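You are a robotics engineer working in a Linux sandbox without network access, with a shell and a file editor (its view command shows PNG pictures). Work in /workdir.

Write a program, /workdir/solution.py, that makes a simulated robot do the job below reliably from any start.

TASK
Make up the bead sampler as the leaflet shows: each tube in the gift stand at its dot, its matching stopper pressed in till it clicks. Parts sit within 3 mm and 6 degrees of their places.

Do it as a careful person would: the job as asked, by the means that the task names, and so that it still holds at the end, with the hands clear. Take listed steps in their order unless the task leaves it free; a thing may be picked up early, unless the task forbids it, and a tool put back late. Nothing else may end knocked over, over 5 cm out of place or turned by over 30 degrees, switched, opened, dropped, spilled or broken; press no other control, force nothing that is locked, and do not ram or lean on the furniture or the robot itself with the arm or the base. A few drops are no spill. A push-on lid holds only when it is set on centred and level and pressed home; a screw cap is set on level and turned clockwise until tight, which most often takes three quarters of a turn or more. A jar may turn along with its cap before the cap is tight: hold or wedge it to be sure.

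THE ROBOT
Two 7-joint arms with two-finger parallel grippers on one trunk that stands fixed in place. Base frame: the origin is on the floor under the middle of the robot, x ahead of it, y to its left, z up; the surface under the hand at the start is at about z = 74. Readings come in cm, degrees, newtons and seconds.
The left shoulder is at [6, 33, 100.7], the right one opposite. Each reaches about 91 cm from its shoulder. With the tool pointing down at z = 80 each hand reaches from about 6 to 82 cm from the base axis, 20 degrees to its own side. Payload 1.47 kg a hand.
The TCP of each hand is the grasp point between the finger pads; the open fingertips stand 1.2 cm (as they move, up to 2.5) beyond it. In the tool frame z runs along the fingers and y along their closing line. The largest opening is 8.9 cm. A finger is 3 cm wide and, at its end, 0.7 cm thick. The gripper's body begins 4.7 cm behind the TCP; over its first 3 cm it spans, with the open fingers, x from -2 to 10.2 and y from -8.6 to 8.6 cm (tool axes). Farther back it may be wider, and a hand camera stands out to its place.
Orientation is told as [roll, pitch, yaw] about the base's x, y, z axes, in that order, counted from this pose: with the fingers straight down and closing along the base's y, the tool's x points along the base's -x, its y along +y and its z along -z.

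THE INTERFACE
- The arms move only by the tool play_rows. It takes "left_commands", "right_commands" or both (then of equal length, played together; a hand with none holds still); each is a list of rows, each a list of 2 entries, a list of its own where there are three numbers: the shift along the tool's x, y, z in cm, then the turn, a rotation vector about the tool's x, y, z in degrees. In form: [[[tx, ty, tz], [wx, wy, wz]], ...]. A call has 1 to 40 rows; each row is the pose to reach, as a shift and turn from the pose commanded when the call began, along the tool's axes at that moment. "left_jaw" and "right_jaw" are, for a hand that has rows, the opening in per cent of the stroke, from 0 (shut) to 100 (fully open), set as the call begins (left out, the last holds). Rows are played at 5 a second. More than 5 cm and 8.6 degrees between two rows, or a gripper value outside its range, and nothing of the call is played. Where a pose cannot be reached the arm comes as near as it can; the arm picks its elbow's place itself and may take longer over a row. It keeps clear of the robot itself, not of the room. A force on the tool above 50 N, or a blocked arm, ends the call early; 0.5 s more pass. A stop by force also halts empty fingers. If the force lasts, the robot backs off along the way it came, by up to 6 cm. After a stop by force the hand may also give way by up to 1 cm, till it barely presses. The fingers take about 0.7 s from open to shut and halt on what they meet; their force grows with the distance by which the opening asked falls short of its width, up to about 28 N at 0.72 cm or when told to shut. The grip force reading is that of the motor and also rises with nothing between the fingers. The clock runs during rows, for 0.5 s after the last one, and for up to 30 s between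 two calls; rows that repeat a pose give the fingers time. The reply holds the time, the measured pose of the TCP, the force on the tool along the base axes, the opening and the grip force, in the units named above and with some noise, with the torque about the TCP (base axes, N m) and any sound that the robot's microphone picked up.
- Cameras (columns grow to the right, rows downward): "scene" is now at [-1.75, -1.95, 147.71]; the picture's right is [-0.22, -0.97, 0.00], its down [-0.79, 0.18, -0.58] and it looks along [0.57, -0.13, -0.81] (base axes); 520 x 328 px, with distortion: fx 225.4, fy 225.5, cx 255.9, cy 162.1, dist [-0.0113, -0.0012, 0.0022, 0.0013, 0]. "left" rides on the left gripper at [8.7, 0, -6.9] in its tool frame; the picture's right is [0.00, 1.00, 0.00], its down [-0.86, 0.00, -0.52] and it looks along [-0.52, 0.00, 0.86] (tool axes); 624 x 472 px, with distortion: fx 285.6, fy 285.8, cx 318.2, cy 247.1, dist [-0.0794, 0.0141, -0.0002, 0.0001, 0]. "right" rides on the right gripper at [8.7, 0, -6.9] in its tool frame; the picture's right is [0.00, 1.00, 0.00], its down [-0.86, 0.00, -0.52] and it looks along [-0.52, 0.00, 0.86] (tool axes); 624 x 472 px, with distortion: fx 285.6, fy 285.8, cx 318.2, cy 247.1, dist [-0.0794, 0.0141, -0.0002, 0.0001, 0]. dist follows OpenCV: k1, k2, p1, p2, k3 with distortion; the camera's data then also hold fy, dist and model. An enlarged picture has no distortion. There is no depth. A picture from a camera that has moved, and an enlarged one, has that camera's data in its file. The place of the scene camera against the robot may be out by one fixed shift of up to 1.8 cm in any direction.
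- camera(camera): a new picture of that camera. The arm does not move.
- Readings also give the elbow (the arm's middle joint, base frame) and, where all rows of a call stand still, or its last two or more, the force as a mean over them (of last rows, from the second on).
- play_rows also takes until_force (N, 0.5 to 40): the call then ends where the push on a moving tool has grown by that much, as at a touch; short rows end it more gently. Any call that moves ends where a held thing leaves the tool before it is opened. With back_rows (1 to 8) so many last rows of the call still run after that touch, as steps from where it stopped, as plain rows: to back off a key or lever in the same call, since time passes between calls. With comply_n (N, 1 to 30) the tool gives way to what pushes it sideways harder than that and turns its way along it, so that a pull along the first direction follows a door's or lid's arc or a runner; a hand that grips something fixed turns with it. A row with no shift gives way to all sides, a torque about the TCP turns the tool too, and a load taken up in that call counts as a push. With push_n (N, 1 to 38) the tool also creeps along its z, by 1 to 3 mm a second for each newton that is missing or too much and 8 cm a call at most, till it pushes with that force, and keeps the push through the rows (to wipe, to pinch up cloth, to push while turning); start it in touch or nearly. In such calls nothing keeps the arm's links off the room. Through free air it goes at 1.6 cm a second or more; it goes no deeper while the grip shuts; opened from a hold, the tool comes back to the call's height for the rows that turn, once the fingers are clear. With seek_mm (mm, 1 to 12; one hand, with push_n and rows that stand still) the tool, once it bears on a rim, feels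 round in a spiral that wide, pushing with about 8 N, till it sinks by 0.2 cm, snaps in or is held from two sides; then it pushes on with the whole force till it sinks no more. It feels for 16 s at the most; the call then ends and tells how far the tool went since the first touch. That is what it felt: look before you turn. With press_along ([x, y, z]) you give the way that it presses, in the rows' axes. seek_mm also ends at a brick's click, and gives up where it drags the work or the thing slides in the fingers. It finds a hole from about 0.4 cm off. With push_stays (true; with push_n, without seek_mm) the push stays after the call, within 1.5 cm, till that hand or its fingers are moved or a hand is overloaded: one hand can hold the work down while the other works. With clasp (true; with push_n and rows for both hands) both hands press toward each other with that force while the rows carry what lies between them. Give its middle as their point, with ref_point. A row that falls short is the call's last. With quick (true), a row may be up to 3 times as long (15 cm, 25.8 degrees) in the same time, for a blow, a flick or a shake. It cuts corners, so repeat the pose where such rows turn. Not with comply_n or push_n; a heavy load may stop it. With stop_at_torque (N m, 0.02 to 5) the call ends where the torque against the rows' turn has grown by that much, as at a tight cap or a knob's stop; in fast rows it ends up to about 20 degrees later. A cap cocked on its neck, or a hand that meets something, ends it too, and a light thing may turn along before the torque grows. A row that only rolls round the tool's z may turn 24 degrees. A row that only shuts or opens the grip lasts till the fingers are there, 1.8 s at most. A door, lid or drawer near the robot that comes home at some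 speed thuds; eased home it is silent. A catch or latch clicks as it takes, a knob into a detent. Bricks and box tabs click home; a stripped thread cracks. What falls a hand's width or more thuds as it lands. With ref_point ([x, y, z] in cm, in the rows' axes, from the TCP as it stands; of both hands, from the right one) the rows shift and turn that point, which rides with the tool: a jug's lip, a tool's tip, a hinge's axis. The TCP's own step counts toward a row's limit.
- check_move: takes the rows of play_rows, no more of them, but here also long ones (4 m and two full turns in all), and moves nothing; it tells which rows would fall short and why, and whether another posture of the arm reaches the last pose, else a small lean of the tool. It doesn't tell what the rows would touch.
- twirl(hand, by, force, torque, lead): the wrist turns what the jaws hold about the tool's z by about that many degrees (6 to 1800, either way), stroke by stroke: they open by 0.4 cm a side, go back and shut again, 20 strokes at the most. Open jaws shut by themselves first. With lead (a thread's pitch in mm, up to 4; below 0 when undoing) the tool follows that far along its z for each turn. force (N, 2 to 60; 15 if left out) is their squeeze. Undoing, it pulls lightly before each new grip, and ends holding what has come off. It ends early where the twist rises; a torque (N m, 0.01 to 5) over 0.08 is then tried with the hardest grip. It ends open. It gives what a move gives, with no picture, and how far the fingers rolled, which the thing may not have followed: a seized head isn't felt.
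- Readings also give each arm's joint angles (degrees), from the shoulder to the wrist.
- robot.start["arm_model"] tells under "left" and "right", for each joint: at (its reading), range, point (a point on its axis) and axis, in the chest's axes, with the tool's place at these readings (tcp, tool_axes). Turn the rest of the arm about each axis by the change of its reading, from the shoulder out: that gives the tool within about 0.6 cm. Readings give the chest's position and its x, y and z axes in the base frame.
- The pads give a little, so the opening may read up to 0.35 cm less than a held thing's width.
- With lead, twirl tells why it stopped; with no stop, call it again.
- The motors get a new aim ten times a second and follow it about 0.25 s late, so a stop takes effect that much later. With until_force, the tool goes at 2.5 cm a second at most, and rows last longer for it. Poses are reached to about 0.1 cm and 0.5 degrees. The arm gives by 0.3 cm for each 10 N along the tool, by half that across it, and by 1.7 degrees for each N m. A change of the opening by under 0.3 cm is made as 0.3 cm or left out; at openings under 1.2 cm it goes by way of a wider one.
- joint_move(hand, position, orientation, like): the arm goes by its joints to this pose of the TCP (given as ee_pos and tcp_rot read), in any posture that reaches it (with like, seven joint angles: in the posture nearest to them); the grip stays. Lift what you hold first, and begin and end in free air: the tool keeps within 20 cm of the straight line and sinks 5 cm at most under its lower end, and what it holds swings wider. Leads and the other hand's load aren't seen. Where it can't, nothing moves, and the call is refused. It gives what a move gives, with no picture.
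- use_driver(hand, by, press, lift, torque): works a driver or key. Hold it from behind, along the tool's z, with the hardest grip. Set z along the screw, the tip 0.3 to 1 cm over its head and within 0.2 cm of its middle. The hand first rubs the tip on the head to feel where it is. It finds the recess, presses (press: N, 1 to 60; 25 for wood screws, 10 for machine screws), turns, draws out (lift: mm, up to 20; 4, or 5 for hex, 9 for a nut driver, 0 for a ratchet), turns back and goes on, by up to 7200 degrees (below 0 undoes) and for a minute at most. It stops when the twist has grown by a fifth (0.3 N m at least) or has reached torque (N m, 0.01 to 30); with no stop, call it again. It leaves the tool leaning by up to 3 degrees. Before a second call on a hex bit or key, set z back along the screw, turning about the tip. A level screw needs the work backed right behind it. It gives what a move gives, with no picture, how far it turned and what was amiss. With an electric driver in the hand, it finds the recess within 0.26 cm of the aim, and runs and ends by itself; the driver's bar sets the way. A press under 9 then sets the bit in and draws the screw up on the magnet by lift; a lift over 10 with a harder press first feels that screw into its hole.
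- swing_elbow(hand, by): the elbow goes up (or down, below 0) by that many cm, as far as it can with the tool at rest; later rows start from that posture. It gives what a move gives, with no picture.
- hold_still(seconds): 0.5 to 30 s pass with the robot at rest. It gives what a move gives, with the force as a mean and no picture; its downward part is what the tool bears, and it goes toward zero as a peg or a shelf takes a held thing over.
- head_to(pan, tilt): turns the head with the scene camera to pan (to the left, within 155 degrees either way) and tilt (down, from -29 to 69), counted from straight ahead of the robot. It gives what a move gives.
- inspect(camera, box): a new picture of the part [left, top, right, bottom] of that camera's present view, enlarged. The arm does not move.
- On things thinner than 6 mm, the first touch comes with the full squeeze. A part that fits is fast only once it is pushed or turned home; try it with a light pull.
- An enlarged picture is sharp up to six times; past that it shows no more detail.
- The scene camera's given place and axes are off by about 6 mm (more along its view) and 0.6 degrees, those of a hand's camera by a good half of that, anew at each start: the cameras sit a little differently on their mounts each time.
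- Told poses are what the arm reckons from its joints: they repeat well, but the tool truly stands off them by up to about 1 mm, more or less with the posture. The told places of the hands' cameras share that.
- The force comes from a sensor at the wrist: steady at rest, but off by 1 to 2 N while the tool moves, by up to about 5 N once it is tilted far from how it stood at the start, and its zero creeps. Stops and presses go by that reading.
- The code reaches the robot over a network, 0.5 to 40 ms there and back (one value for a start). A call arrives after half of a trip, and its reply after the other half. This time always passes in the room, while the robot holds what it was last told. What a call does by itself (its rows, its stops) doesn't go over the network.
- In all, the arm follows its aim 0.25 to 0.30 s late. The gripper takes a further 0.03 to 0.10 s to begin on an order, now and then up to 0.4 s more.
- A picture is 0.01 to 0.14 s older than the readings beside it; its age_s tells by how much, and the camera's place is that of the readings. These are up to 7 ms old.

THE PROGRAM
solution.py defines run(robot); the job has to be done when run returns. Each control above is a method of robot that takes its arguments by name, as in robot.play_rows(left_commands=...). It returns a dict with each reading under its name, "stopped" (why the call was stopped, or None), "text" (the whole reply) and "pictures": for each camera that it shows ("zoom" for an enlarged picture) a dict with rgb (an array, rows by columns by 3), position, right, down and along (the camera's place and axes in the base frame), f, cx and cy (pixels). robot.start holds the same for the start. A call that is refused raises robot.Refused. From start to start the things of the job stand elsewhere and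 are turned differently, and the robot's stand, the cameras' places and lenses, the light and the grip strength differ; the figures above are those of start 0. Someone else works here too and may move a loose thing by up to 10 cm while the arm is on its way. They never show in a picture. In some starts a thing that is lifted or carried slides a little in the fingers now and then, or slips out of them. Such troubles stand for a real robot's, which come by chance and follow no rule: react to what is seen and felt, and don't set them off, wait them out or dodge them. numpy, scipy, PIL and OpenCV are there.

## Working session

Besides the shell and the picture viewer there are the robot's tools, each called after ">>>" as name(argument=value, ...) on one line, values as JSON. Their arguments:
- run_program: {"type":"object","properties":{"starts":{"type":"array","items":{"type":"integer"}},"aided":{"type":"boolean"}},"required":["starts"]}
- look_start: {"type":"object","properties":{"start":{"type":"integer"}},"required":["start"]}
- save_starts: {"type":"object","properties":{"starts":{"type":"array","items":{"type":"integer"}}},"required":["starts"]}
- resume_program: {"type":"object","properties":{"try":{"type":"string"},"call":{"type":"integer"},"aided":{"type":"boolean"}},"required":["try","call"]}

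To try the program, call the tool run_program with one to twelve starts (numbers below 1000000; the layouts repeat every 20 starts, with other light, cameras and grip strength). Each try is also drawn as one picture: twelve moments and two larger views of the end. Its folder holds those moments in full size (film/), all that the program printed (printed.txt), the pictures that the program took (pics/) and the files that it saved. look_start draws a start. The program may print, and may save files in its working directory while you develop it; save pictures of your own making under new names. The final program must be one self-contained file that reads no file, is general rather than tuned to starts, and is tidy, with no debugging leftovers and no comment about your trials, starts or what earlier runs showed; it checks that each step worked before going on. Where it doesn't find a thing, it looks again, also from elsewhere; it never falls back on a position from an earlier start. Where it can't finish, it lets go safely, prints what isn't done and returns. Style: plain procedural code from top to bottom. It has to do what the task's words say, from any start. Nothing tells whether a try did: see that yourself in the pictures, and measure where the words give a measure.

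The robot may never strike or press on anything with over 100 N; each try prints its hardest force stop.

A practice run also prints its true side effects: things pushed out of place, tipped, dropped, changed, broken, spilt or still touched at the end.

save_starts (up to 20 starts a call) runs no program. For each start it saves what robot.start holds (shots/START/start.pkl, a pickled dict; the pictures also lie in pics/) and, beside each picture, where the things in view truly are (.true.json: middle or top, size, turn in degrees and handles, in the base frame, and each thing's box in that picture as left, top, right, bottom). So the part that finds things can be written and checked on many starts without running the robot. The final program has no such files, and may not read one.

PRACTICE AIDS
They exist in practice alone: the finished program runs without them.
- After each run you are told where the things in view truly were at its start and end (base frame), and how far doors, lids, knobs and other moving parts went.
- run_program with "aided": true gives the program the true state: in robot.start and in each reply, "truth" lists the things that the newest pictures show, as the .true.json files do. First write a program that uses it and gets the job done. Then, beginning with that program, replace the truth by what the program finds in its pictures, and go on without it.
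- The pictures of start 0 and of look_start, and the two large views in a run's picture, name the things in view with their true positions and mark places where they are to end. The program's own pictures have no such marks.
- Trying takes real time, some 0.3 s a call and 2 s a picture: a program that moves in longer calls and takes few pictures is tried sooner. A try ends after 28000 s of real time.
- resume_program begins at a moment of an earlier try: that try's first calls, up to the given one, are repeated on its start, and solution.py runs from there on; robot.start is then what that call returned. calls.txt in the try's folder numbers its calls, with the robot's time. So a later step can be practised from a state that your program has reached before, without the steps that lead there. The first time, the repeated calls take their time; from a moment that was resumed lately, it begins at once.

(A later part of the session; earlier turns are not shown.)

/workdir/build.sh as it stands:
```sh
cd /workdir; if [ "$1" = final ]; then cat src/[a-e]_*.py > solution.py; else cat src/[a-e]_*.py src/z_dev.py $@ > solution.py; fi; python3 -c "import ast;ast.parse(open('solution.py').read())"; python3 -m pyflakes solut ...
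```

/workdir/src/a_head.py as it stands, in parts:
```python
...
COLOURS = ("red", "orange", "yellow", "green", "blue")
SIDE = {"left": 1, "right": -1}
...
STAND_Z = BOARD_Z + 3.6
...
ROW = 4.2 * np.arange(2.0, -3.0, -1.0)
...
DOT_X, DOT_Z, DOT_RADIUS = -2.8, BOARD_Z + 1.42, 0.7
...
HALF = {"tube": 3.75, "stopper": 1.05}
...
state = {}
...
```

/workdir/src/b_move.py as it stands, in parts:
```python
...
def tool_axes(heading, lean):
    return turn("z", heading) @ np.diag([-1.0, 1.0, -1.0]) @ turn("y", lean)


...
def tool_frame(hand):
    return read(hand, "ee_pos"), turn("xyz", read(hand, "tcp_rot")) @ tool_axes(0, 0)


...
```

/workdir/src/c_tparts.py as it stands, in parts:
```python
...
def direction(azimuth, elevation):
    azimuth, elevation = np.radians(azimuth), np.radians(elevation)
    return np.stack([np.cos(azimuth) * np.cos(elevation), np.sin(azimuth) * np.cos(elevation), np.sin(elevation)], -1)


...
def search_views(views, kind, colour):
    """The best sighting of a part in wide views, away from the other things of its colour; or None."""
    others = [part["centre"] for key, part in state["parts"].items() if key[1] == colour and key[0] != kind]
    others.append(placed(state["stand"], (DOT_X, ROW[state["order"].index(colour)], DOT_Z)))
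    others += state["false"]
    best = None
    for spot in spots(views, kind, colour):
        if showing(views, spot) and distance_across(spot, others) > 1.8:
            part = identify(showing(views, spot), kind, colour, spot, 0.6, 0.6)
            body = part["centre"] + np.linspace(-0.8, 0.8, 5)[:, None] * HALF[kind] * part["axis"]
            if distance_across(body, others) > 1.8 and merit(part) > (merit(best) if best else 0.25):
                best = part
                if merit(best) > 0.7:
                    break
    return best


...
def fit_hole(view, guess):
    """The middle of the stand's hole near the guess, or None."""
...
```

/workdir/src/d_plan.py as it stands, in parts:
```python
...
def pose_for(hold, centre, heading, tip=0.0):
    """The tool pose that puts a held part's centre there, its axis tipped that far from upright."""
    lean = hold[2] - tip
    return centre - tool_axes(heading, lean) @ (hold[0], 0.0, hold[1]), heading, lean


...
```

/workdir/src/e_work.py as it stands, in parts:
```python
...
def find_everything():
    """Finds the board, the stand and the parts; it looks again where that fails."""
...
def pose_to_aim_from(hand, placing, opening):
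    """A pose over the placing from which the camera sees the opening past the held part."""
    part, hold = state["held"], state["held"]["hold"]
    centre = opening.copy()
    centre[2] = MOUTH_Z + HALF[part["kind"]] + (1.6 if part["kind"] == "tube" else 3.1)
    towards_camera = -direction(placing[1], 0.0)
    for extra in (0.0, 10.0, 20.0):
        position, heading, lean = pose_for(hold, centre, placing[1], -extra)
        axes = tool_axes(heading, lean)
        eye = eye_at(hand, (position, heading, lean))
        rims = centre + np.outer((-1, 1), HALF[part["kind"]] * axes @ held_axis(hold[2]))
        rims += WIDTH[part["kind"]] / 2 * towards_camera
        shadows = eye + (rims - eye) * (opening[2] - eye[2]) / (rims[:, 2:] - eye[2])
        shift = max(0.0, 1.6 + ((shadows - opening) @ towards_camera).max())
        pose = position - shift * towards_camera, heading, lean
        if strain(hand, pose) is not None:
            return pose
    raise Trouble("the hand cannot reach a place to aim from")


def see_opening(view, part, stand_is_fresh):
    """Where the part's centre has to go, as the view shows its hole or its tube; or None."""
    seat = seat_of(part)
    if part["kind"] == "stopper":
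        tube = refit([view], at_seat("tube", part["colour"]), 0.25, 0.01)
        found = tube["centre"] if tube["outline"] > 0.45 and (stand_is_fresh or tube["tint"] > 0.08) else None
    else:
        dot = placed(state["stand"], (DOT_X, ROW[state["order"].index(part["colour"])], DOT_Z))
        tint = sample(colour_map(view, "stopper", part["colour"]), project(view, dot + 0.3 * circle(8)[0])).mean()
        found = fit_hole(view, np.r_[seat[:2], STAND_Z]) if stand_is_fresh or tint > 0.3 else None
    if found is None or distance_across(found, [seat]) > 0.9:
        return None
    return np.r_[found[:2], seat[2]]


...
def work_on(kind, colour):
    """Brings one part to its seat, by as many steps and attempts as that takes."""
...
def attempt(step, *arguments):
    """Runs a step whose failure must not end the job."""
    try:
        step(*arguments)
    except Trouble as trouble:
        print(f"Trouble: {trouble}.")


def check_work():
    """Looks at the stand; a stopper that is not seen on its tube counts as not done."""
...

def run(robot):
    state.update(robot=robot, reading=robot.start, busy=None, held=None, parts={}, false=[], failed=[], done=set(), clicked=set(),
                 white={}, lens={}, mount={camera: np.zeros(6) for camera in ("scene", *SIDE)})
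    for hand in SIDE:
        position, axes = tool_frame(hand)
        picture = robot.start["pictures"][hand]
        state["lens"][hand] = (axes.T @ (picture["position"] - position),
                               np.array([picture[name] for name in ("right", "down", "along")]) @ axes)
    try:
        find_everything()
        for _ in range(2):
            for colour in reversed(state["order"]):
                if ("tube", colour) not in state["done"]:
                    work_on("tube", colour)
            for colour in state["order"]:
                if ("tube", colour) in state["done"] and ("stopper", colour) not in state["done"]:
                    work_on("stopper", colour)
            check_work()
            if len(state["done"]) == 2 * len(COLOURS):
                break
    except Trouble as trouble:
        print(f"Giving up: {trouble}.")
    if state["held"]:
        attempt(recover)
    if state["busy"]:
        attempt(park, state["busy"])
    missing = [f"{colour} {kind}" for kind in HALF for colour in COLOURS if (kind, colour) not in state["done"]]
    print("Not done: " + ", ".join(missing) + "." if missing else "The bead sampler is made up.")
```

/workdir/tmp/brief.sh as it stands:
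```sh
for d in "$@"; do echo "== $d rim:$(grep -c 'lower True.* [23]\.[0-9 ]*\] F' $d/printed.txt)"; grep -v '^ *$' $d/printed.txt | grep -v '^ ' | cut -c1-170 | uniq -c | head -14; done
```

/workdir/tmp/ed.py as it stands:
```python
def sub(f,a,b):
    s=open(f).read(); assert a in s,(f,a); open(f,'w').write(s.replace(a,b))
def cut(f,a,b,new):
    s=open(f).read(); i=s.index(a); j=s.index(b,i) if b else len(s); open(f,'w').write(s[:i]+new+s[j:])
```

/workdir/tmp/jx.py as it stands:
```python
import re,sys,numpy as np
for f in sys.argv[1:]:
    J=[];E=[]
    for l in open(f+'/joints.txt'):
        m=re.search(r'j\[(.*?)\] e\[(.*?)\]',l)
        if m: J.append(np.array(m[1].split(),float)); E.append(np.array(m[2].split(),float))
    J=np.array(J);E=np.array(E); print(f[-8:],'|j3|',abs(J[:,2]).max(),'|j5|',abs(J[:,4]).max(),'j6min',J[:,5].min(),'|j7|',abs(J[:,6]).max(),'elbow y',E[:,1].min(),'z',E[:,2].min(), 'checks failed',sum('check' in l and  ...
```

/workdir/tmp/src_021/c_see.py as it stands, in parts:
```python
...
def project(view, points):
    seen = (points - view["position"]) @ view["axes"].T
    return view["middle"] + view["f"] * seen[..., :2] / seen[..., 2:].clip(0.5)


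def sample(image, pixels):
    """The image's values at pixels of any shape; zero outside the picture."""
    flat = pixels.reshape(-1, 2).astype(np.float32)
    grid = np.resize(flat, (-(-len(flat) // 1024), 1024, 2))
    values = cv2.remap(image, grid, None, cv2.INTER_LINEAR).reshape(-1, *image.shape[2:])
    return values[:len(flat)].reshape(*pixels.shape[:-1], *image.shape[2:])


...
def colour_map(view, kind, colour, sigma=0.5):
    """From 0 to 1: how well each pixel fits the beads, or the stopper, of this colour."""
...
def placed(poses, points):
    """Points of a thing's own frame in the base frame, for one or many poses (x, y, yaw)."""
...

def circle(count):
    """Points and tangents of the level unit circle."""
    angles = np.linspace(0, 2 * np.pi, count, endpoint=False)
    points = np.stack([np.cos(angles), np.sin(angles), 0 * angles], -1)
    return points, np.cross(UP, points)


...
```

View /workdir/tmp/a.png

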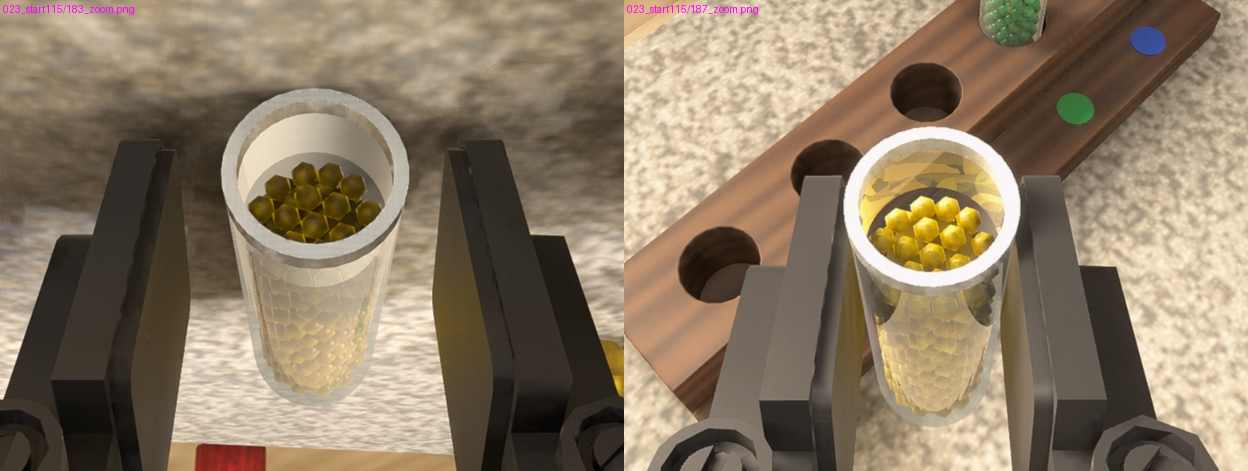

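```bash
cd /workdir && PYTHONPATH=tmp python3 - <<'E'
from ed import *
cut('src/e_work.py','''        dot = placed(state["stand"], (DOT_X, ROW[state["order"].index(part["colour"])], DOT_Z))
''','''    if found is None or distance''','''        tints = [sample(colour_map(view, "stopper", colour), project(view, dot_of(colour) + 0.3 * circle(8)[0])).mean()
                 for colour in COLOURS]
        found = fit_hole(view, np.r_[seat[:2], STAND_Z]) if stand_is_fresh or max(tints) > 0.3 else None
''')
sub('src/c_tparts.py','''placed(state["stand"], (DOT_X, ROW[state["order"].index(colour)], DOT_Z))''','dot_of(colour)')
sub('src/c_see.py','''def circle(count):''','''def dot_of(colour):
    return placed(state["stand"], (DOT_X, ROW[state["order"].index(colour)], DOT_Z))


def circle(count):''')
sub('src/e_work.py','''    towards_camera = -direction(placing[1], 0.0)
    for extra in (0.0, 10.0, 20.0):
        position, heading, lean = pose_for(hold, centre, placing[1], -extra)
        axes = tool_axes(heading, lean)
''','''    for turned, tip in ((0, 0), (0, -10), (0, -20), (0, 15), (20, 0), (-20, 0), (40, 0), (-40, 0)):
        position, heading, lean = pose_for(hold, centre, placing[1] + turned, tip)
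        axes, towards_camera = tool_axes(heading, lean), -direction(heading, 0.0)
''')
E
python3 tmp/mkres.py 021_start115 140 'work_on("tube","yellow")' after
```

```text
state of 142 right None 2
```

>>> resume_program(try="021_start115", call=140)

```text
start 115: the program ran to its end; ended at 292 s after 20 calls; force stops 0; side effects: none; picture: runs/024_start115/film.png
truly, at the start (base frame, cm): red bead tube middle [61.5, 11.5, 79.2], turned -90.0 degrees; orange bead tube middle [53.0, 14.2, 79.2], turned -90.0 degrees; yellow bead tube middle [47.5, 4.7, 78.9], turned 57.0 degrees; green bead tube middle [61.5, 6.0, 79.2], turned -90.0 degrees; blue bead tube middle [61.7, 20.7, 78.9], turned 29.0 degrees; red stopper middle [52.6, -47.4, 75.0], turned 155.0 degrees; orange stopper middle [58.5, -27.5, 76.2], turned -137.0 degrees; yellow stopper middle [58.0, -32.6, 76.2], turned 172.0 degrees; green stopper middle [61.1, -45.0, 76.2], turned 2.0 degrees; blue stopper middle [44.0, -29.3, 76.2], turned 175.0 degrees; walnut gift stand middle [57.5, -12.0, 77.0], turned -90.0 degrees; cream project board middle [55.0, -12.0, 75.8], turned -90.0 degrees
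truly, at the end (base frame, cm): orange bead tube middle [53.0, 14.2, 79.2], turned -90.0 degrees; yellow bead tube middle [57.9, -11.9, 79.7], turned 148.0 degrees; green bead tube middle [58.0, -16.1, 79.7], turned -90.0 degrees; blue bead tube middle [57.9, -20.3, 79.7], turned 60.0 degrees; red stopper middle [52.6, -47.4, 75.0], turned 155.0 degrees; orange stopper middle [58.5, -27.5, 76.2], turned -137.0 degrees; yellow stopper middle [58.0, -32.6, 76.2], turned 172.0 degrees; green stopper middle [61.1, -45.0, 76.2], turned 2.0 degrees; blue stopper middle [44.0, -29.3, 76.2], turned 175.0 degrees; walnut gift stand middle [57.4, -11.9, 77.0], turned -90.0 degrees; cream project board middle [55.0, -12.0, 75.8], turned -90.0 degrees; leaflet middle [86.3, -16.8, 87.3], turned -98.0 degrees
```

```bash
cd /workdir && grep -v '^ *$' runs/024_start115/printed.txt | cut -c1-200; sed -n '212,218p' runs/021_start113/calls.txt; python3 tmp/mkres.py 021_start113 216 'work_on("stopper","yellow")' after
```

```text
  #144 264s look_into yellow tube [ 49.89 -26.66  76.31] ax[-0.26  0.97 -0.  ] o0.62 t0.47 m0.87 [1.5]
  #145 264s plan_to_seat (right, ([ 49.19 -24.05  78.37], -75.00, -25.00), ([ 56.52 -10.61  82.45], -225.00, 65.12)) [0.7]
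  #147 268s refit pick_up yellow tube [ 49.87 -26.76  76.31] ax[-0.26  0.97  0.  ] o0.67 t0.30 m0.78 [0.1]
  #149 272s lower False [ 0.04 -0.01 -0.04] F[ 0.1 -0.1 -0.5] [0.0]
  #150 272s fit_hold [-1.58  2.97 64.86] -> [-1.54  2.93 65.14] y-0.04 o0.74 [0.2]
  #154 282s fit_hold [-1.58  2.97 64.86] -> [-1.33  3.16 63.15] y-0.00 o0.86 [0.2]
  #154 282s see_opening [ 0.15 -0.14  0.  ] [0.1]
  #157 289s lower True [ 0.07 -0.04  0.59] F[ 0.3 -0.3 -0.1] [0.0]
  #160 292s refit seat_part yellow tube [ 58.01 -12.1   79.8 ] ax[0. 0. 1.] o0.94 t0.45 m1.49 [0.1]
cpu 4 mem 193
212 323.2 s inspect
213 325.0 s play_rows
214 327.2 s play_rows
215 330.5 s play_rows
216 331.3 s joint_move
217 334.8 s play_rows
218 334.8 s inspect
state of 218 right None 7
```

>>> resume_program(try="021_start113", call=216)

```text
start 113: the program ran to its end; ended at 455 s after 83 calls; force stops 0; side effects: none; picture: runs/025_start113/film.png
truly, at the start (base frame, cm): red bead tube middle [64.6, 14.7, 78.9], turned -179.0 degrees; orange bead tube middle [53.7, 19.9, 78.9], turned 139.0 degrees; yellow bead tube middle [48.9, 10.5, 78.9], turned 115.0 degrees; green bead tube middle [57.9, 6.5, 78.9], turned 110.0 degrees; blue bead tube middle [64.2, 20.7, 78.9], turned -139.0 degrees; red stopper middle [44.4, -42.4, 76.2], turned 138.0 degrees; orange stopper middle [57.5, -26.9, 76.2], turned -176.0 degrees; yellow stopper middle [57.0, -35.0, 76.2], turned -90.0 degrees; green stopper middle [62.3, -41.5, 76.2], turned -102.0 degrees; blue stopper middle [45.6, -24.7, 76.2], turned 94.0 degrees; cream project board middle [55.0, -12.0, 75.8], turned -90.0 degrees; walnut gift stand middle [57.5, -12.0, 77.0], turned -90.0 degrees
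truly, at the end (base frame, cm): red bead tube middle [57.9, -3.6, 79.7], turned -180.0 degrees; orange bead tube middle [57.9, -7.8, 79.7], turned 138.0 degrees; yellow bead tube middle [57.9, -12.0, 79.7], turned 114.0 degrees; green bead tube middle [58.0, -16.2, 79.7], turned 109.0 degrees; blue bead tube middle [57.9, -20.3, 79.7], turned -107.0 degrees; red stopper middle [57.9, -3.6, 83.7], turned 138.0 degrees; orange stopper middle [57.9, -7.8, 83.7], turned 170.0 degrees; yellow stopper middle [57.9, -12.0, 83.7], turned -117.0 degrees; green stopper middle [62.3, -41.5, 76.2], turned -102.0 degrees; blue stopper middle [45.6, -24.7, 76.2], turned 94.0 degrees; walnut gift stand middle [57.5, -12.0, 77.0], turned -90.0 degrees; cream project board middle [55.0, -12.0, 75.8], turned -90.0 degrees; leaflet middle [86.5, -7.7, 87.3], turned -84.0 degrees
```

```bash
cd /workdir && grep -v '^ *$' runs/025_start113/printed.txt | cut -c1-200; grep check runs/025_start113/joints.txt | cut -c1-200
```

```text
  #220 337s look_into None [1.7]
  #226 346s search_views yellow stopper [ 57.49 -27.22  76.18] ax[0. 0. 1.] o0.93 t0.94 m1.22 [0.3]
  #230 351s look_into yellow stopper [ 57.44 -27.17  76.33] ax[0. 0. 1.] o0.86 t0.97 m1.12 [0.5]
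  #231 351s plan_to_seat (right, ([ 57.44 -27.17  78.58], -60.00, 0.00), ([ 58.04 -11.94  85.9 ], -60.00, 0.00)) [2.7]
  #233 356s refit pick_up yellow stopper [ 57.41 -27.19  76.34] ax[0. 0. 1.] o0.87 t0.96 m1.13 [0.1]
  #235 360s lower False [ 0.05 -0.05 -0.05] F[ 0.2  0.1 -0.5] [0.0]
  #236 360s fit_hold [ 0.08  2.2  -0.2 ] -> [-0.12  3.62  1.6 ] y0.32 o0.24 [0.2]
The yellow stopper: it is not between the fingers.
  #243 371s look_into None [1.6]
  #249 381s search_views yellow stopper [ 63.19 -27.92  76.38] ax[0. 0. 1.] o0.92 t0.93 m1.20 [0.3]
  #253 386s look_into yellow stopper [ 63.23 -27.96  76.27] ax[0. 0. 1.] o0.87 t0.97 m1.13 [0.4]
  #254 386s plan_to_seat (right, ([ 63.23 -27.96  78.52], -60.00, 0.00), ([ 58.04 -11.94  85.9 ], -60.00, 0.00)) [1.9]
  #256 390s refit pick_up yellow stopper [ 63.19 -27.95  76.28] ax[0. 0. 1.] o0.85 t0.97 m1.11 [0.1]
  #258 394s lower False [-0.06  0.07 -0.04] F[ 0.  -0.2 -0.7] [0.0]
  #259 394s fit_hold [-0.09  2.21 -0.1 ] -> [-0.05  2.19  0.05] y-0.01 o0.83 [0.2]
      #261 stop play_rows stopped in row 8 (right hand): the held thing left the tool; the commanded pose is now the measured one
      #261 heard: thud stopped in row 8 (right hand): the held thing le
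      #261 MOVE ([ 63.14 -27.88  78.51], -60.10, 0.30) [  -4.1   33.7   10.4  102.4   -7.9   45.  -109.6] -> ['([ 63.14 -27.88  91.  ], -60.10, 0.30)', '([ 58.26 -12.33  91.  ], -60.00, -0.10)', '([ 5
The yellow stopper: the right hand stopped: stopped in row 8 (right hand): the held thing left the tool; the commanded pose is now the measured one.
  #267 408s look_into None [1.6]
  #273 417s search_views yellow stopper [ 62.04 -24.25  76.35] ax[0. 0. 1.] o0.90 t0.92 m1.15 [0.3]
  #277 422s look_into yellow stopper [ 62.03 -24.24  76.26] ax[0. 0. 1.] o0.84 t0.88 m1.04 [0.4]
  #278 422s plan_to_seat (right, ([ 62.28 -24.48  78.91], -225.00, 0.00), ([ 58.13 -12.28  86.3 ], -255.00, 0.00)) [4.5]
  #281 433s refit pick_up yellow stopper [ 61.96 -24.22  76.26] ax[0. 0. 1.] o0.87 t0.93 m1.11 [0.1]
  #283 437s lower False [ 0.   -0.01 -0.03] F[ 0.2 -0.2 -0.6] [0.0]
  #284 437s fit_hold [-0.34  2.62 -0.4 ] -> [-0.3   2.58 -0.24] y-0.09 o0.81 [0.2]
  #287 442s fit_hold [-0.34  2.62 -0.4 ] -> [-0.35  2.63 -1.06] y-0.09 o0.86 [0.2]
  #287 442s refit see_opening yellow tube [ 58.11 -11.9   79.75] ax[0. 0. 1.] o0.94 t0.65 m1.80 [0.1]
  #287 442s see_opening [0.07 0.04 0.  ] [0.1]
  #290 446s lower True [-0.   -0.    0.58] F[-0.1 -0.4 -0.1] [0.0]
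      #291 heard: snap
  #296 453s press True [ 58.17 -12.3   86.22] F[2.2 0.8 0.7] [0.0]
  #299 455s refit seat_part yellow stopper [ 57.99 -11.89  83.67] ax[0. 0. 1.] o0.87 t0.42 m0.75 [0.1]
cpu 19 mem 233
#231 check every row is in reach
#254 check every row is in reach
#278 check every row is in reach
```

```bash
cd /workdir && PYTHONPATH=tmp python3 - <<'E'
from ed import *
cut('src/e_work.py','def run(robot):',None,'''def missing(kind):
    return [colour for colour in state["order"] if (kind, colour) not in state["done"]]


def run(robot):
    state.update(robot=robot, reading=robot.start, busy=None, held=None, order=COLOURS, parts={}, false=[], failed=[],
                 done=set(), clicked=set(), white={}, lens={}, mount={name: np.zeros(6) for name in ("scene", *SIDE)})
    for hand in SIDE:
        position, axes = tool_frame(hand)
        picture = robot.start["pictures"][hand]
        state["lens"][hand] = (axes.T @ (picture["position"] - position),
                               np.array([picture[name] for name in ("right", "down", "along")]) @ axes)
    try:
        find_everything()
        for _ in range(2):
            for colour in reversed(missing("tube")):
                work_on("tube", colour)
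        for _ in range(3):
            colours = [colour for colour in missing("stopper") if colour not in missing("tube")]
            for colour in colours:
                work_on("stopper", colour)
            if colours:
                check_work()
    except Trouble as trouble:
        print(f"Giving up: {trouble}.")
    if state["held"]:
        attempt(recover)
    if state["busy"]:
        attempt(park, state["busy"])
    undone = [f"{colour} {kind}" for kind in HALF for colour in missing(kind)]
    print("Not done: " + ", ".join(undone) + "." if undone else "The bead sampler is made up.")
''')
E
sh build.sh
```

```text
(no output)
```

>>> run_program(starts=[120,121,122,123,124,125])

```text
start 120: the program ran to its end; ended at 390 s after 261 calls; force stops 0; side effects: none; picture: runs/026_start120/film.png
truly, at the start (base frame, cm): red bead tube middle [53.0, 12.7, 78.9], turned 47.0 degrees; orange bead tube middle [49.6, 21.9, 78.9], turned 4.0 degrees; yellow bead tube middle [42.6, 8.9, 78.9], turned -55.0 degrees; green bead tube middle [56.5, 6.0, 79.2], turned -90.0 degrees; blue bead tube middle [58.2, 20.8, 78.9], turned -30.0 degrees; red stopper middle [42.6, -36.7, 76.2], turned -99.0 degrees; orange stopper middle [60.0, -23.1, 76.2], turned 119.0 degrees; yellow stopper middle [50.5, -32.3, 76.2], turned 127.0 degrees; green stopper middle [58.6, -37.5, 76.2], turned -156.0 degrees; blue stopper middle [44.2, -25.3, 76.2], turned -36.0 degrees; walnut gift stand middle [52.5, -12.0, 77.0], turned -90.0 degrees; cream project board middle [50.0, -12.0, 75.8], turned -90.0 degrees; leaflet middle [77.6, -20.4, 87.3], turned -90.0 degrees
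truly, at the end (base frame, cm): red bead tube middle [53.0, -3.7, 79.7], turned 46.0 degrees; orange bead tube middle [52.9, -7.9, 79.7], turned 3.0 degrees; yellow bead tube middle [52.9, -12.1, 79.7], turned -55.0 degrees; green bead tube middle [52.9, -16.2, 79.7], turned -89.0 degrees; blue bead tube middle [53.0, -20.5, 79.7], turned 0.0 degrees; red stopper middle [53.0, -3.7, 83.7], turned -100.0 degrees; orange stopper middle [52.9, -7.9, 83.7], turned -167.0 degrees; yellow stopper middle [52.9, -12.1, 83.7], turned 127.0 degrees; green stopper middle [52.9, -16.2, 83.7], turned -156.0 degrees; blue stopper middle [53.0, -20.5, 83.7], turned -19.0 degrees; walnut gift stand middle [52.5, -12.0, 77.0], turned -90.0 degrees; cream project board middle [50.0, -12.0, 75.8], turned -90.0 degrees

start 121: the program ran to its end; ended at 385 s after 264 calls; force stops 0; side effects: none; picture: runs/026_start121/film.png
truly, at the start (base frame, cm): red bead tube middle [61.5, 21.5, 79.2], turned -90.0 degrees; orange bead tube middle [47.1, 26.8, 78.9], turned 61.0 degrees; yellow bead tube middle [50.9, 13.3, 78.9], turned 42.0 degrees; green bead tube middle [61.5, 16.0, 79.2], turned -90.0 degrees; blue bead tube middle [61.5, 27.0, 79.2], turned -90.0 degrees; red stopper middle [51.0, -27.3, 76.2], turned -46.0 degrees; orange stopper middle [63.7, -20.8, 76.2], turned 59.0 degrees; yellow stopper middle [57.0, -25.0, 76.2], turned -90.0 degrees; green stopper middle [61.4, -27.3, 76.2], turned -54.0 degrees; blue stopper middle [43.1, -15.4, 76.2], turned 112.0 degrees; walnut gift stand middle [57.5, -2.0, 77.0], turned -90.0 degrees; cream project board middle [55.0, -2.0, 75.8], turned -90.0 degrees
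truly, at the end (base frame, cm): red bead tube middle [58.0, 6.4, 79.7], turned -91.0 degrees; orange bead tube middle [57.9, 2.2, 79.7], turned 60.0 degrees; yellow bead tube middle [57.9, -2.0, 79.7], turned 41.0 degrees; green bead tube middle [57.9, -6.2, 79.7], turned -90.0 degrees; blue bead tube middle [57.9, -10.4, 79.7], turned -90.0 degrees; red stopper middle [58.0, 6.4, 83.7], turned -47.0 degrees; orange stopper middle [57.9, 2.2, 83.7], turned 60.0 degrees; yellow stopper middle [57.9, -2.0, 83.7], turned -120.0 degrees; green stopper middle [57.9, -6.2, 83.7], turned -54.0 degrees; blue stopper middle [57.9, -10.4, 83.7], turned 112.0 degrees

start 122: the program ran to its end; ended at 383 s after 266 calls; force stops 0; side effects: none; picture: runs/026_start122/film.png
truly, at the start (base frame, cm): red bead tube middle [61.5, 21.5, 79.2], turned -90.0 degrees; orange bead tube middle [51.8, 31.8, 78.9], turned 110.0 degrees; yellow bead tube middle [47.4, 22.1, 78.9], turned 116.0 degrees; green bead tube middle [58.2, 16.3, 78.9], turned 28.0 degrees; blue bead tube middle [65.1, 30.4, 78.9], turned -132.0 degrees; red stopper middle [48.8, -27.0, 76.2], turned -157.0 degrees; orange stopper middle [64.7, -10.1, 76.2], turned -128.0 degrees; yellow stopper middle [56.0, -23.5, 76.2], turned 86.0 degrees; green stopper middle [65.0, -28.3, 76.2], turned -52.0 degrees; blue stopper middle [46.7, -19.9, 76.2], turned -69.0 degrees; walnut gift stand middle [57.5, -2.0, 77.0], turned -90.0 degrees; cream project board middle [55.0, -2.0, 75.8], turned -90.0 degrees
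truly, at the end (base frame, cm): red bead tube middle [57.9, 6.4, 79.7], turned -89.0 degrees; orange bead tube middle [58.0, 2.2, 79.7], turned 109.0 degrees; yellow bead tube middle [58.0, -2.0, 79.7], turned 116.0 degrees; green bead tube middle [58.0, -6.2, 79.7], turned 28.0 degrees; blue bead tube middle [58.0, -10.4, 79.7], turned -133.0 degrees; red stopper middle [57.9, 6.4, 83.7], turned -156.0 degrees; orange stopper middle [58.0, 2.2, 83.7], turned -53.0 degrees; yellow stopper middle [58.0, -2.0, 83.7], turned 86.0 degrees; green stopper middle [58.0, -6.2, 83.7], turned -52.0 degrees; blue stopper middle [58.0, -10.4, 83.7], turned -69.0 degrees

start 123: the program ran to its end; ended at 417 s after 281 calls; force stops 0; side effects: none; picture: runs/026_start123/film.png
truly, at the start (base frame, cm): red bead tube middle [51.5, 21.5, 79.2], turned -90.0 degrees; orange bead tube middle [33.8, 26.8, 78.9], turned 175.0 degrees; yellow bead tube middle [32.5, 21.0, 78.9], turned 11.0 degrees; green bead tube middle [51.5, 16.0, 79.2], turned -90.0 degrees; blue bead tube middle [53.8, 30.3, 78.9], turned -100.0 degrees; red stopper middle [34.4, -27.7, 76.2], turned 0.0 degrees; orange stopper middle [51.0, -20.0, 76.2], turned -90.0 degrees; yellow stopper middle [47.0, -25.0, 76.2], turned -90.0 degrees; green stopper middle [49.1, -33.5, 76.2], turned -80.0 degrees; blue stopper middle [37.4, -12.5, 76.2], turned 79.0 degrees; walnut gift stand middle [47.5, -2.0, 77.0], turned -90.0 degrees; cream project board middle [45.0, -2.0, 75.8], turned -90.0 degrees; leaflet middle [71.8, -13.5, 87.3], turned -89.0 degrees
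truly, at the end (base frame, cm): red bead tube middle [47.9, 6.3, 79.7], turned -101.0 degrees; orange bead tube middle [47.9, 2.2, 79.7], turned 175.0 degrees; yellow bead tube middle [47.9, -2.1, 79.7], turned 11.0 degrees; green bead tube middle [47.9, -6.2, 79.7], turned -90.0 degrees; blue bead tube middle [47.9, -10.4, 79.7], turned -100.0 degrees; red stopper middle [47.9, 6.3, 83.7], turned 3.0 degrees; orange stopper middle [47.9, 2.2, 83.7], turned -89.0 degrees; yellow stopper middle [47.9, -2.1, 83.7], turned -90.0 degrees; green stopper middle [47.9, -6.2, 83.7], turned -80.0 degrees; blue stopper middle [47.9, -10.4, 83.7], turned 79.0 degrees

start 124: the program ran to its end; ended at 436 s after 292 calls; force stops 0; side effects: none; picture: runs/026_start124/film.png
truly, at the start (base frame, cm): red bead tube middle [61.5, 16.5, 79.2], turned -90.0 degrees; orange bead tube middle [47.4, 17.5, 78.9], turned 162.0 degrees; yellow bead tube middle [45.0, 12.7, 78.9], turned 53.0 degrees; green bead tube middle [58.9, 8.1, 78.9], turned -17.0 degrees; blue bead tube middle [64.3, 26.5, 78.9], turned 93.0 degrees; red stopper middle [46.9, -35.2, 76.2], turned -76.0 degrees; orange stopper middle [60.7, -26.3, 76.2], turned 85.0 degrees; yellow stopper middle [57.0, -30.0, 76.2], turned -90.0 degrees; green stopper middle [59.3, -39.2, 76.2], turned -32.0 degrees; blue stopper middle [47.9, -22.9, 76.2], turned -70.0 degrees; walnut gift stand middle [57.5, -7.0, 77.0], turned -90.0 degrees; cream project board middle [55.0, -7.0, 75.8], turned -90.0 degrees
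truly, at the end (base frame, cm): red bead tube middle [58.0, 1.4, 79.7], turned -90.0 degrees; orange bead tube middle [58.0, -2.8, 79.7], turned 161.0 degrees; yellow bead tube middle [58.0, -7.0, 79.7], turned 51.0 degrees; green bead tube middle [58.0, -11.2, 79.7], turned -17.0 degrees; blue bead tube middle [58.0, -15.4, 79.7], turned 138.0 degrees; red stopper middle [57.9, 1.4, 83.7], turned -80.0 degrees; orange stopper middle [58.0, -2.8, 83.7], turned 82.0 degrees; yellow stopper middle [58.0, -7.0, 83.7], turned -90.0 degrees; green stopper middle [58.0, -11.2, 83.7], turned -5.0 degrees; blue stopper middle [58.0, -15.4, 83.7], turned -70.0 degrees

start 125: the program ran to its end; ended at 469 s after 312 calls; force stops 0; side effects: none; picture: runs/026_start125/film.png
truly, at the start (base frame, cm): red bead tube middle [51.5, 16.5, 79.2], turned -90.0 degrees; orange bead tube middle [35.2, 21.6, 78.9], turned 57.0 degrees; yellow bead tube middle [37.9, 8.6, 78.9], turned -81.0 degrees; green bead tube middle [51.5, 11.0, 79.2], turned -90.0 degrees; blue bead tube middle [51.5, 22.0, 79.2], turned -90.0 degrees; red stopper middle [34.6, -36.1, 76.2], turned 162.0 degrees; orange stopper middle [48.3, -24.2, 76.2], turned 35.0 degrees; yellow stopper middle [46.0, -29.8, 76.2], turned 149.0 degrees; green stopper middle [54.2, -31.8, 76.2], turned 44.0 degrees; blue stopper middle [44.1, -25.4, 76.2], turned -90.0 degrees; walnut gift stand middle [47.5, -7.0, 77.0], turned -90.0 degrees; cream project board middle [45.0, -7.0, 75.8], turned -90.0 degrees; leaflet middle [74.5, -14.5, 87.3], turned -82.0 degrees
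truly, at the end (base frame, cm): red bead tube middle [48.1, 1.3, 79.7], turned -91.0 degrees; orange bead tube middle [48.0, -2.9, 79.7], turned 123.0 degrees; yellow bead tube middle [48.0, -7.0, 79.7], turned -81.0 degrees; green bead tube middle [48.0, -11.2, 79.7], turned -98.0 degrees; blue bead tube middle [47.9, -15.4, 79.7], turned -91.0 degrees; red stopper middle [48.1, 1.3, 83.7], turned 162.0 degrees; orange stopper middle [48.0, -2.9, 83.7], turned 81.0 degrees; yellow stopper middle [48.0, -7.0, 83.7], turned 150.0 degrees; green stopper middle [48.0, -11.2, 83.7], turned 44.0 degrees; blue stopper middle [47.9, -15.4, 83.7], turned -90.0 degrees; walnut gift stand middle [47.5, -7.0, 77.0], turned -90.0 degrees; cream project board middle [45.0, -7.0, 75.8], turned -90.0 degrees
```

```bash
cd /workdir; sh tmp/brief.sh runs/026_*; python3 tmp/jx.py runs/026_*
```

```text
== runs/026_start120 rim:0
      1 The bead sampler is made up.
      1 cpu 44 mem 459
== runs/026_start121 rim:0
      1 The bead sampler is made up.
      1 cpu 41 mem 459
== runs/026_start122 rim:0
      1 The bead sampler is made up.
      1 cpu 41 mem 459
== runs/026_start123 rim:0
      1 The red stopper: it is not between the fingers.
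      1 Trouble: the right hand stopped: stopped in row 9 (right hand): the arm was blocked; the commanded pose is now the measured one.
      1 The bead sampler is made up.
      1 cpu 49 mem 459
== runs/026_start124 rim:0
      2 The green stopper: the right hand stopped: stopped in row 6 (right hand): the held thing left the tool; the commanded pose is now the measured one.
      1 The bead sampler is made up.
      1 cpu 55 mem 481
== runs/026_start125 rim:0
      1 The orange tube: the left hand stopped: stopped in row 10 (left hand): the held thing left the tool; the commanded pose is now the measured one.
      1 The orange tube: the left hand stopped: stopped in row 9 (left hand): the held thing left the tool; the commanded pose is now the measured one.
      1 The bead sampler is made up.
      1 cpu 56 mem 459
start120 |j3| 53.0 |j5| 37.0 j6min 28.0 |j7| 148.0 elbow y -37.0 z 115.0 checks failed 0
start121 |j3| 47.0 |j5| 29.0 j6min 30.0 |j7| 140.0 elbow y -34.0 z 115.0 checks failed 0
start122 |j3| 49.0 |j5| 30.0 j6min 32.0 |j7| 137.0 elbow y -35.0 z 115.0 checks failed 0
start123 |j3| 143.0 |j5| 42.0 j6min 27.0 |j7| 141.0 elbow y -55.0 z 114.0 checks failed 0
start124 |j3| 49.0 |j5| 34.0 j6min 22.0 |j7| 144.0 elbow y -38.0 z 114.0 checks failed 0
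start125 |j3| 141.0 |j5| 63.0 j6min 26.0 |j7| 141.0 elbow y -38.0 z 112.0 checks failed 0
```

```bash
cd /workdir && grep -B12 -A12 'arm was blocked' runs/026_start123/printed.txt | cut -c1-420 | head -40; n=$(grep -m1 'stop play_rows' runs/026_start123/printed.txt | sed 's/.*#\([0-9]*\) stop.*/\1/'); grep -B12 -A4 "^#$n " runs/026_start123/joints.txt | cut -c1-170
```

```text
  #265 390s refit see_opening blue tube [ 48.03 -10.31  79.75] ax[0. 0. 1.] o0.88 t0.83 m1.87 [0.1]
  #265 390s see_opening [0.11 0.03 0.  ] [0.1]
  #268 394s lower True [0.   0.03 0.61] F[ 0.  -0.1  0.3] [0.0]
      #269 heard: snap
  #272 399s press True [ 47.94 -10.4   85.82] F[1.9 1.  2. ] [0.0]
  #275 402s refit seat_part blue stopper [ 47.91 -10.39  83.68] ax[0. 0. 1.] o0.84 t0.93 m1.07 [0.1]
  #279 408s find_stand (array([47.63, -1.96, -0.39]), 'roygb') [0.6]
  #279 408s refit check_work red stopper [48.01  6.35 83.65] ax[0. 0. 1.] o0.83 t0.47 m0.75 [0.1]
  #279 408s refit check_work orange stopper [47.94  2.18 83.68] ax[0. 0. 1.] o0.80 t0.45 m0.70 [0.1]
  #279 408s refit check_work yellow stopper [47.92 -2.04 83.66] ax[0. 0. 1.] o0.91 t0.65 m0.99 [0.1]
  #279 408s refit check_work green stopper [48.   -6.29 83.58] ax[0. 0. 1.] o0.88 t0.90 m1.11 [0.1]
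  #279 408s refit check_work blue stopper [ 47.99 -10.56  83.62] ax[0. 0. 1.] o0.88 t0.96 m1.16 [0.1]
      #280 stop play_rows stopped in row 9 (right hand): the arm was blocked; the commanded pose is now the measured one
      #280 MOVE ([42.24 -7.5  98.97], -44.80, 0.00) [-65.3  22.  109.  118.8 -22.1  70.1 -82.3] -> ['([42.24 -7.5  98.97], -44.80, 0.00)', '([ 28. -35. 104.], -90.00, 0.00)', '([ 28. -35. 104.], -90.00, 0.00)'] got ([ 32.7  -26.05 102.81], -75.60, 0.00) [  0.9   0.  -75.6] [-108.5   56.9  143.2  140.   -30.6   90.   -55.5] [  1.89 -55.09 120.2 ] 
Trouble: the right hand stopped: stopped in row 9 (right hand): the arm was blocked; the commanded pose is now the measured one.
The bead sampler is made up.
cpu 49 mem 459
                                                                                                                                                                                                                                                                                                                                                                                                                                    
#264 play_ right n10 ([ 47.95 -10.89  89.85], -90.10, 0.00) j[-40.  16.  71. 122. -18.  54. -49.] e[ 16. -35. 128.] F[ 0.1 -0.1 -0.3] g2.35
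#266 play_ right n3 ([ 48.03 -10.31  87.68], -89.70, 0.00) j[-35.  19.  67. 122. -22.  52. -46.] e[ 18. -36. 128.] F[ 0.3 -0.3 -0.3] g2.35
#267 play_ right n2 ([ 48.05 -10.32  87.16], -90.20, -0.00) j[-34.  20.  66. 122. -23.  52. -45.] e[ 19. -36. 128.] F[-0.1  0.  -0.3] g2.35
#268 play_ right n9 ([ 48.03 -10.31  85.99], -90.20, -0.10) j[-33.  21.  64. 123. -25.  50. -43.] e[ 19. -36. 127.] F[ 0.  -0.1  0.3] g2.35
#269 play_ right n8 ([ 48.1  -10.23  85.81], -90.10, -0.30) j[-32.  21.  63. 123. -26.  50. -43.] e[ 19. -36. 127.] F[-2.  -0.5 24. ] g2.35
#270 play_ right n2 ([ 47.91 -10.39  85.81], -90.10, -0.20) j[-33.  21.  64. 124. -25.  50. -43.] e[ 19. -36. 127.] F[1.9 1.8 9.5] g2.35
#271 play_ right n2 ([ 47.96 -10.37  85.82], -90.10, -0.40) j[-32.  21.  64. 123. -25.  50. -43.] e[ 19. -36. 127.] F[0.8 0.3 5.2] g2.35
#272 play_ right n2 ([ 47.94 -10.4   85.82], -90.10, -0.40) j[-32.  21.  64. 123. -25.  50. -43.] e[ 19. -36. 127.] F[1.9 1.  2. ] g2.35
#273 play_ right n4 ([ 47.87 -10.43  85.76], -90.10, -0.40) j[-32.  21.  64. 123. -25.  50. -43.] e[ 19. -36. 127.] F[ 0.1 -0.3 -0.5] g3.28
#274 play_ right n3 ([ 47.87 -10.37  91.77], -90.10, -0.40) j[-40.  13.  71. 120. -15.  58. -50.] e[ 16. -35. 129.] F[ 0.1  0.1 -0.5] g3.28
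#276 play_ right n14 ([41.59 -1.45 98.96], -15.10, -0.20) j[ -42.   22.   93.  112.  -23.   71. -106.] e[ 17. -36. 128.] F[ 0.2  0.3 -0.7] g3.28
#278 play_ right n7 ([42.24 -7.5  98.97], -44.80, 0.00) j[-65.  22. 109. 119. -22.  70. -82.] e[ 14. -40. 128.] F[ 0.2  0.4 -0.2] g3.28
#280 play_ right n12 ([ 32.7  -26.05 102.81], -75.60, 0.00) j[-108.   57.  143.  140.  -31.   90.  -56.] e[  2. -55. 120.] F[ 0.3  0.1 -0.6] g3.28
#281 joint right n0 ([ 28.   -34.97 104.  ], -90.00, -0.10) j[ -4. -53.  -1. 146.  -1.  87. -94.] e[-14. -32. 123.] F[-0.3 -0.1 -0.5] g3.28
```

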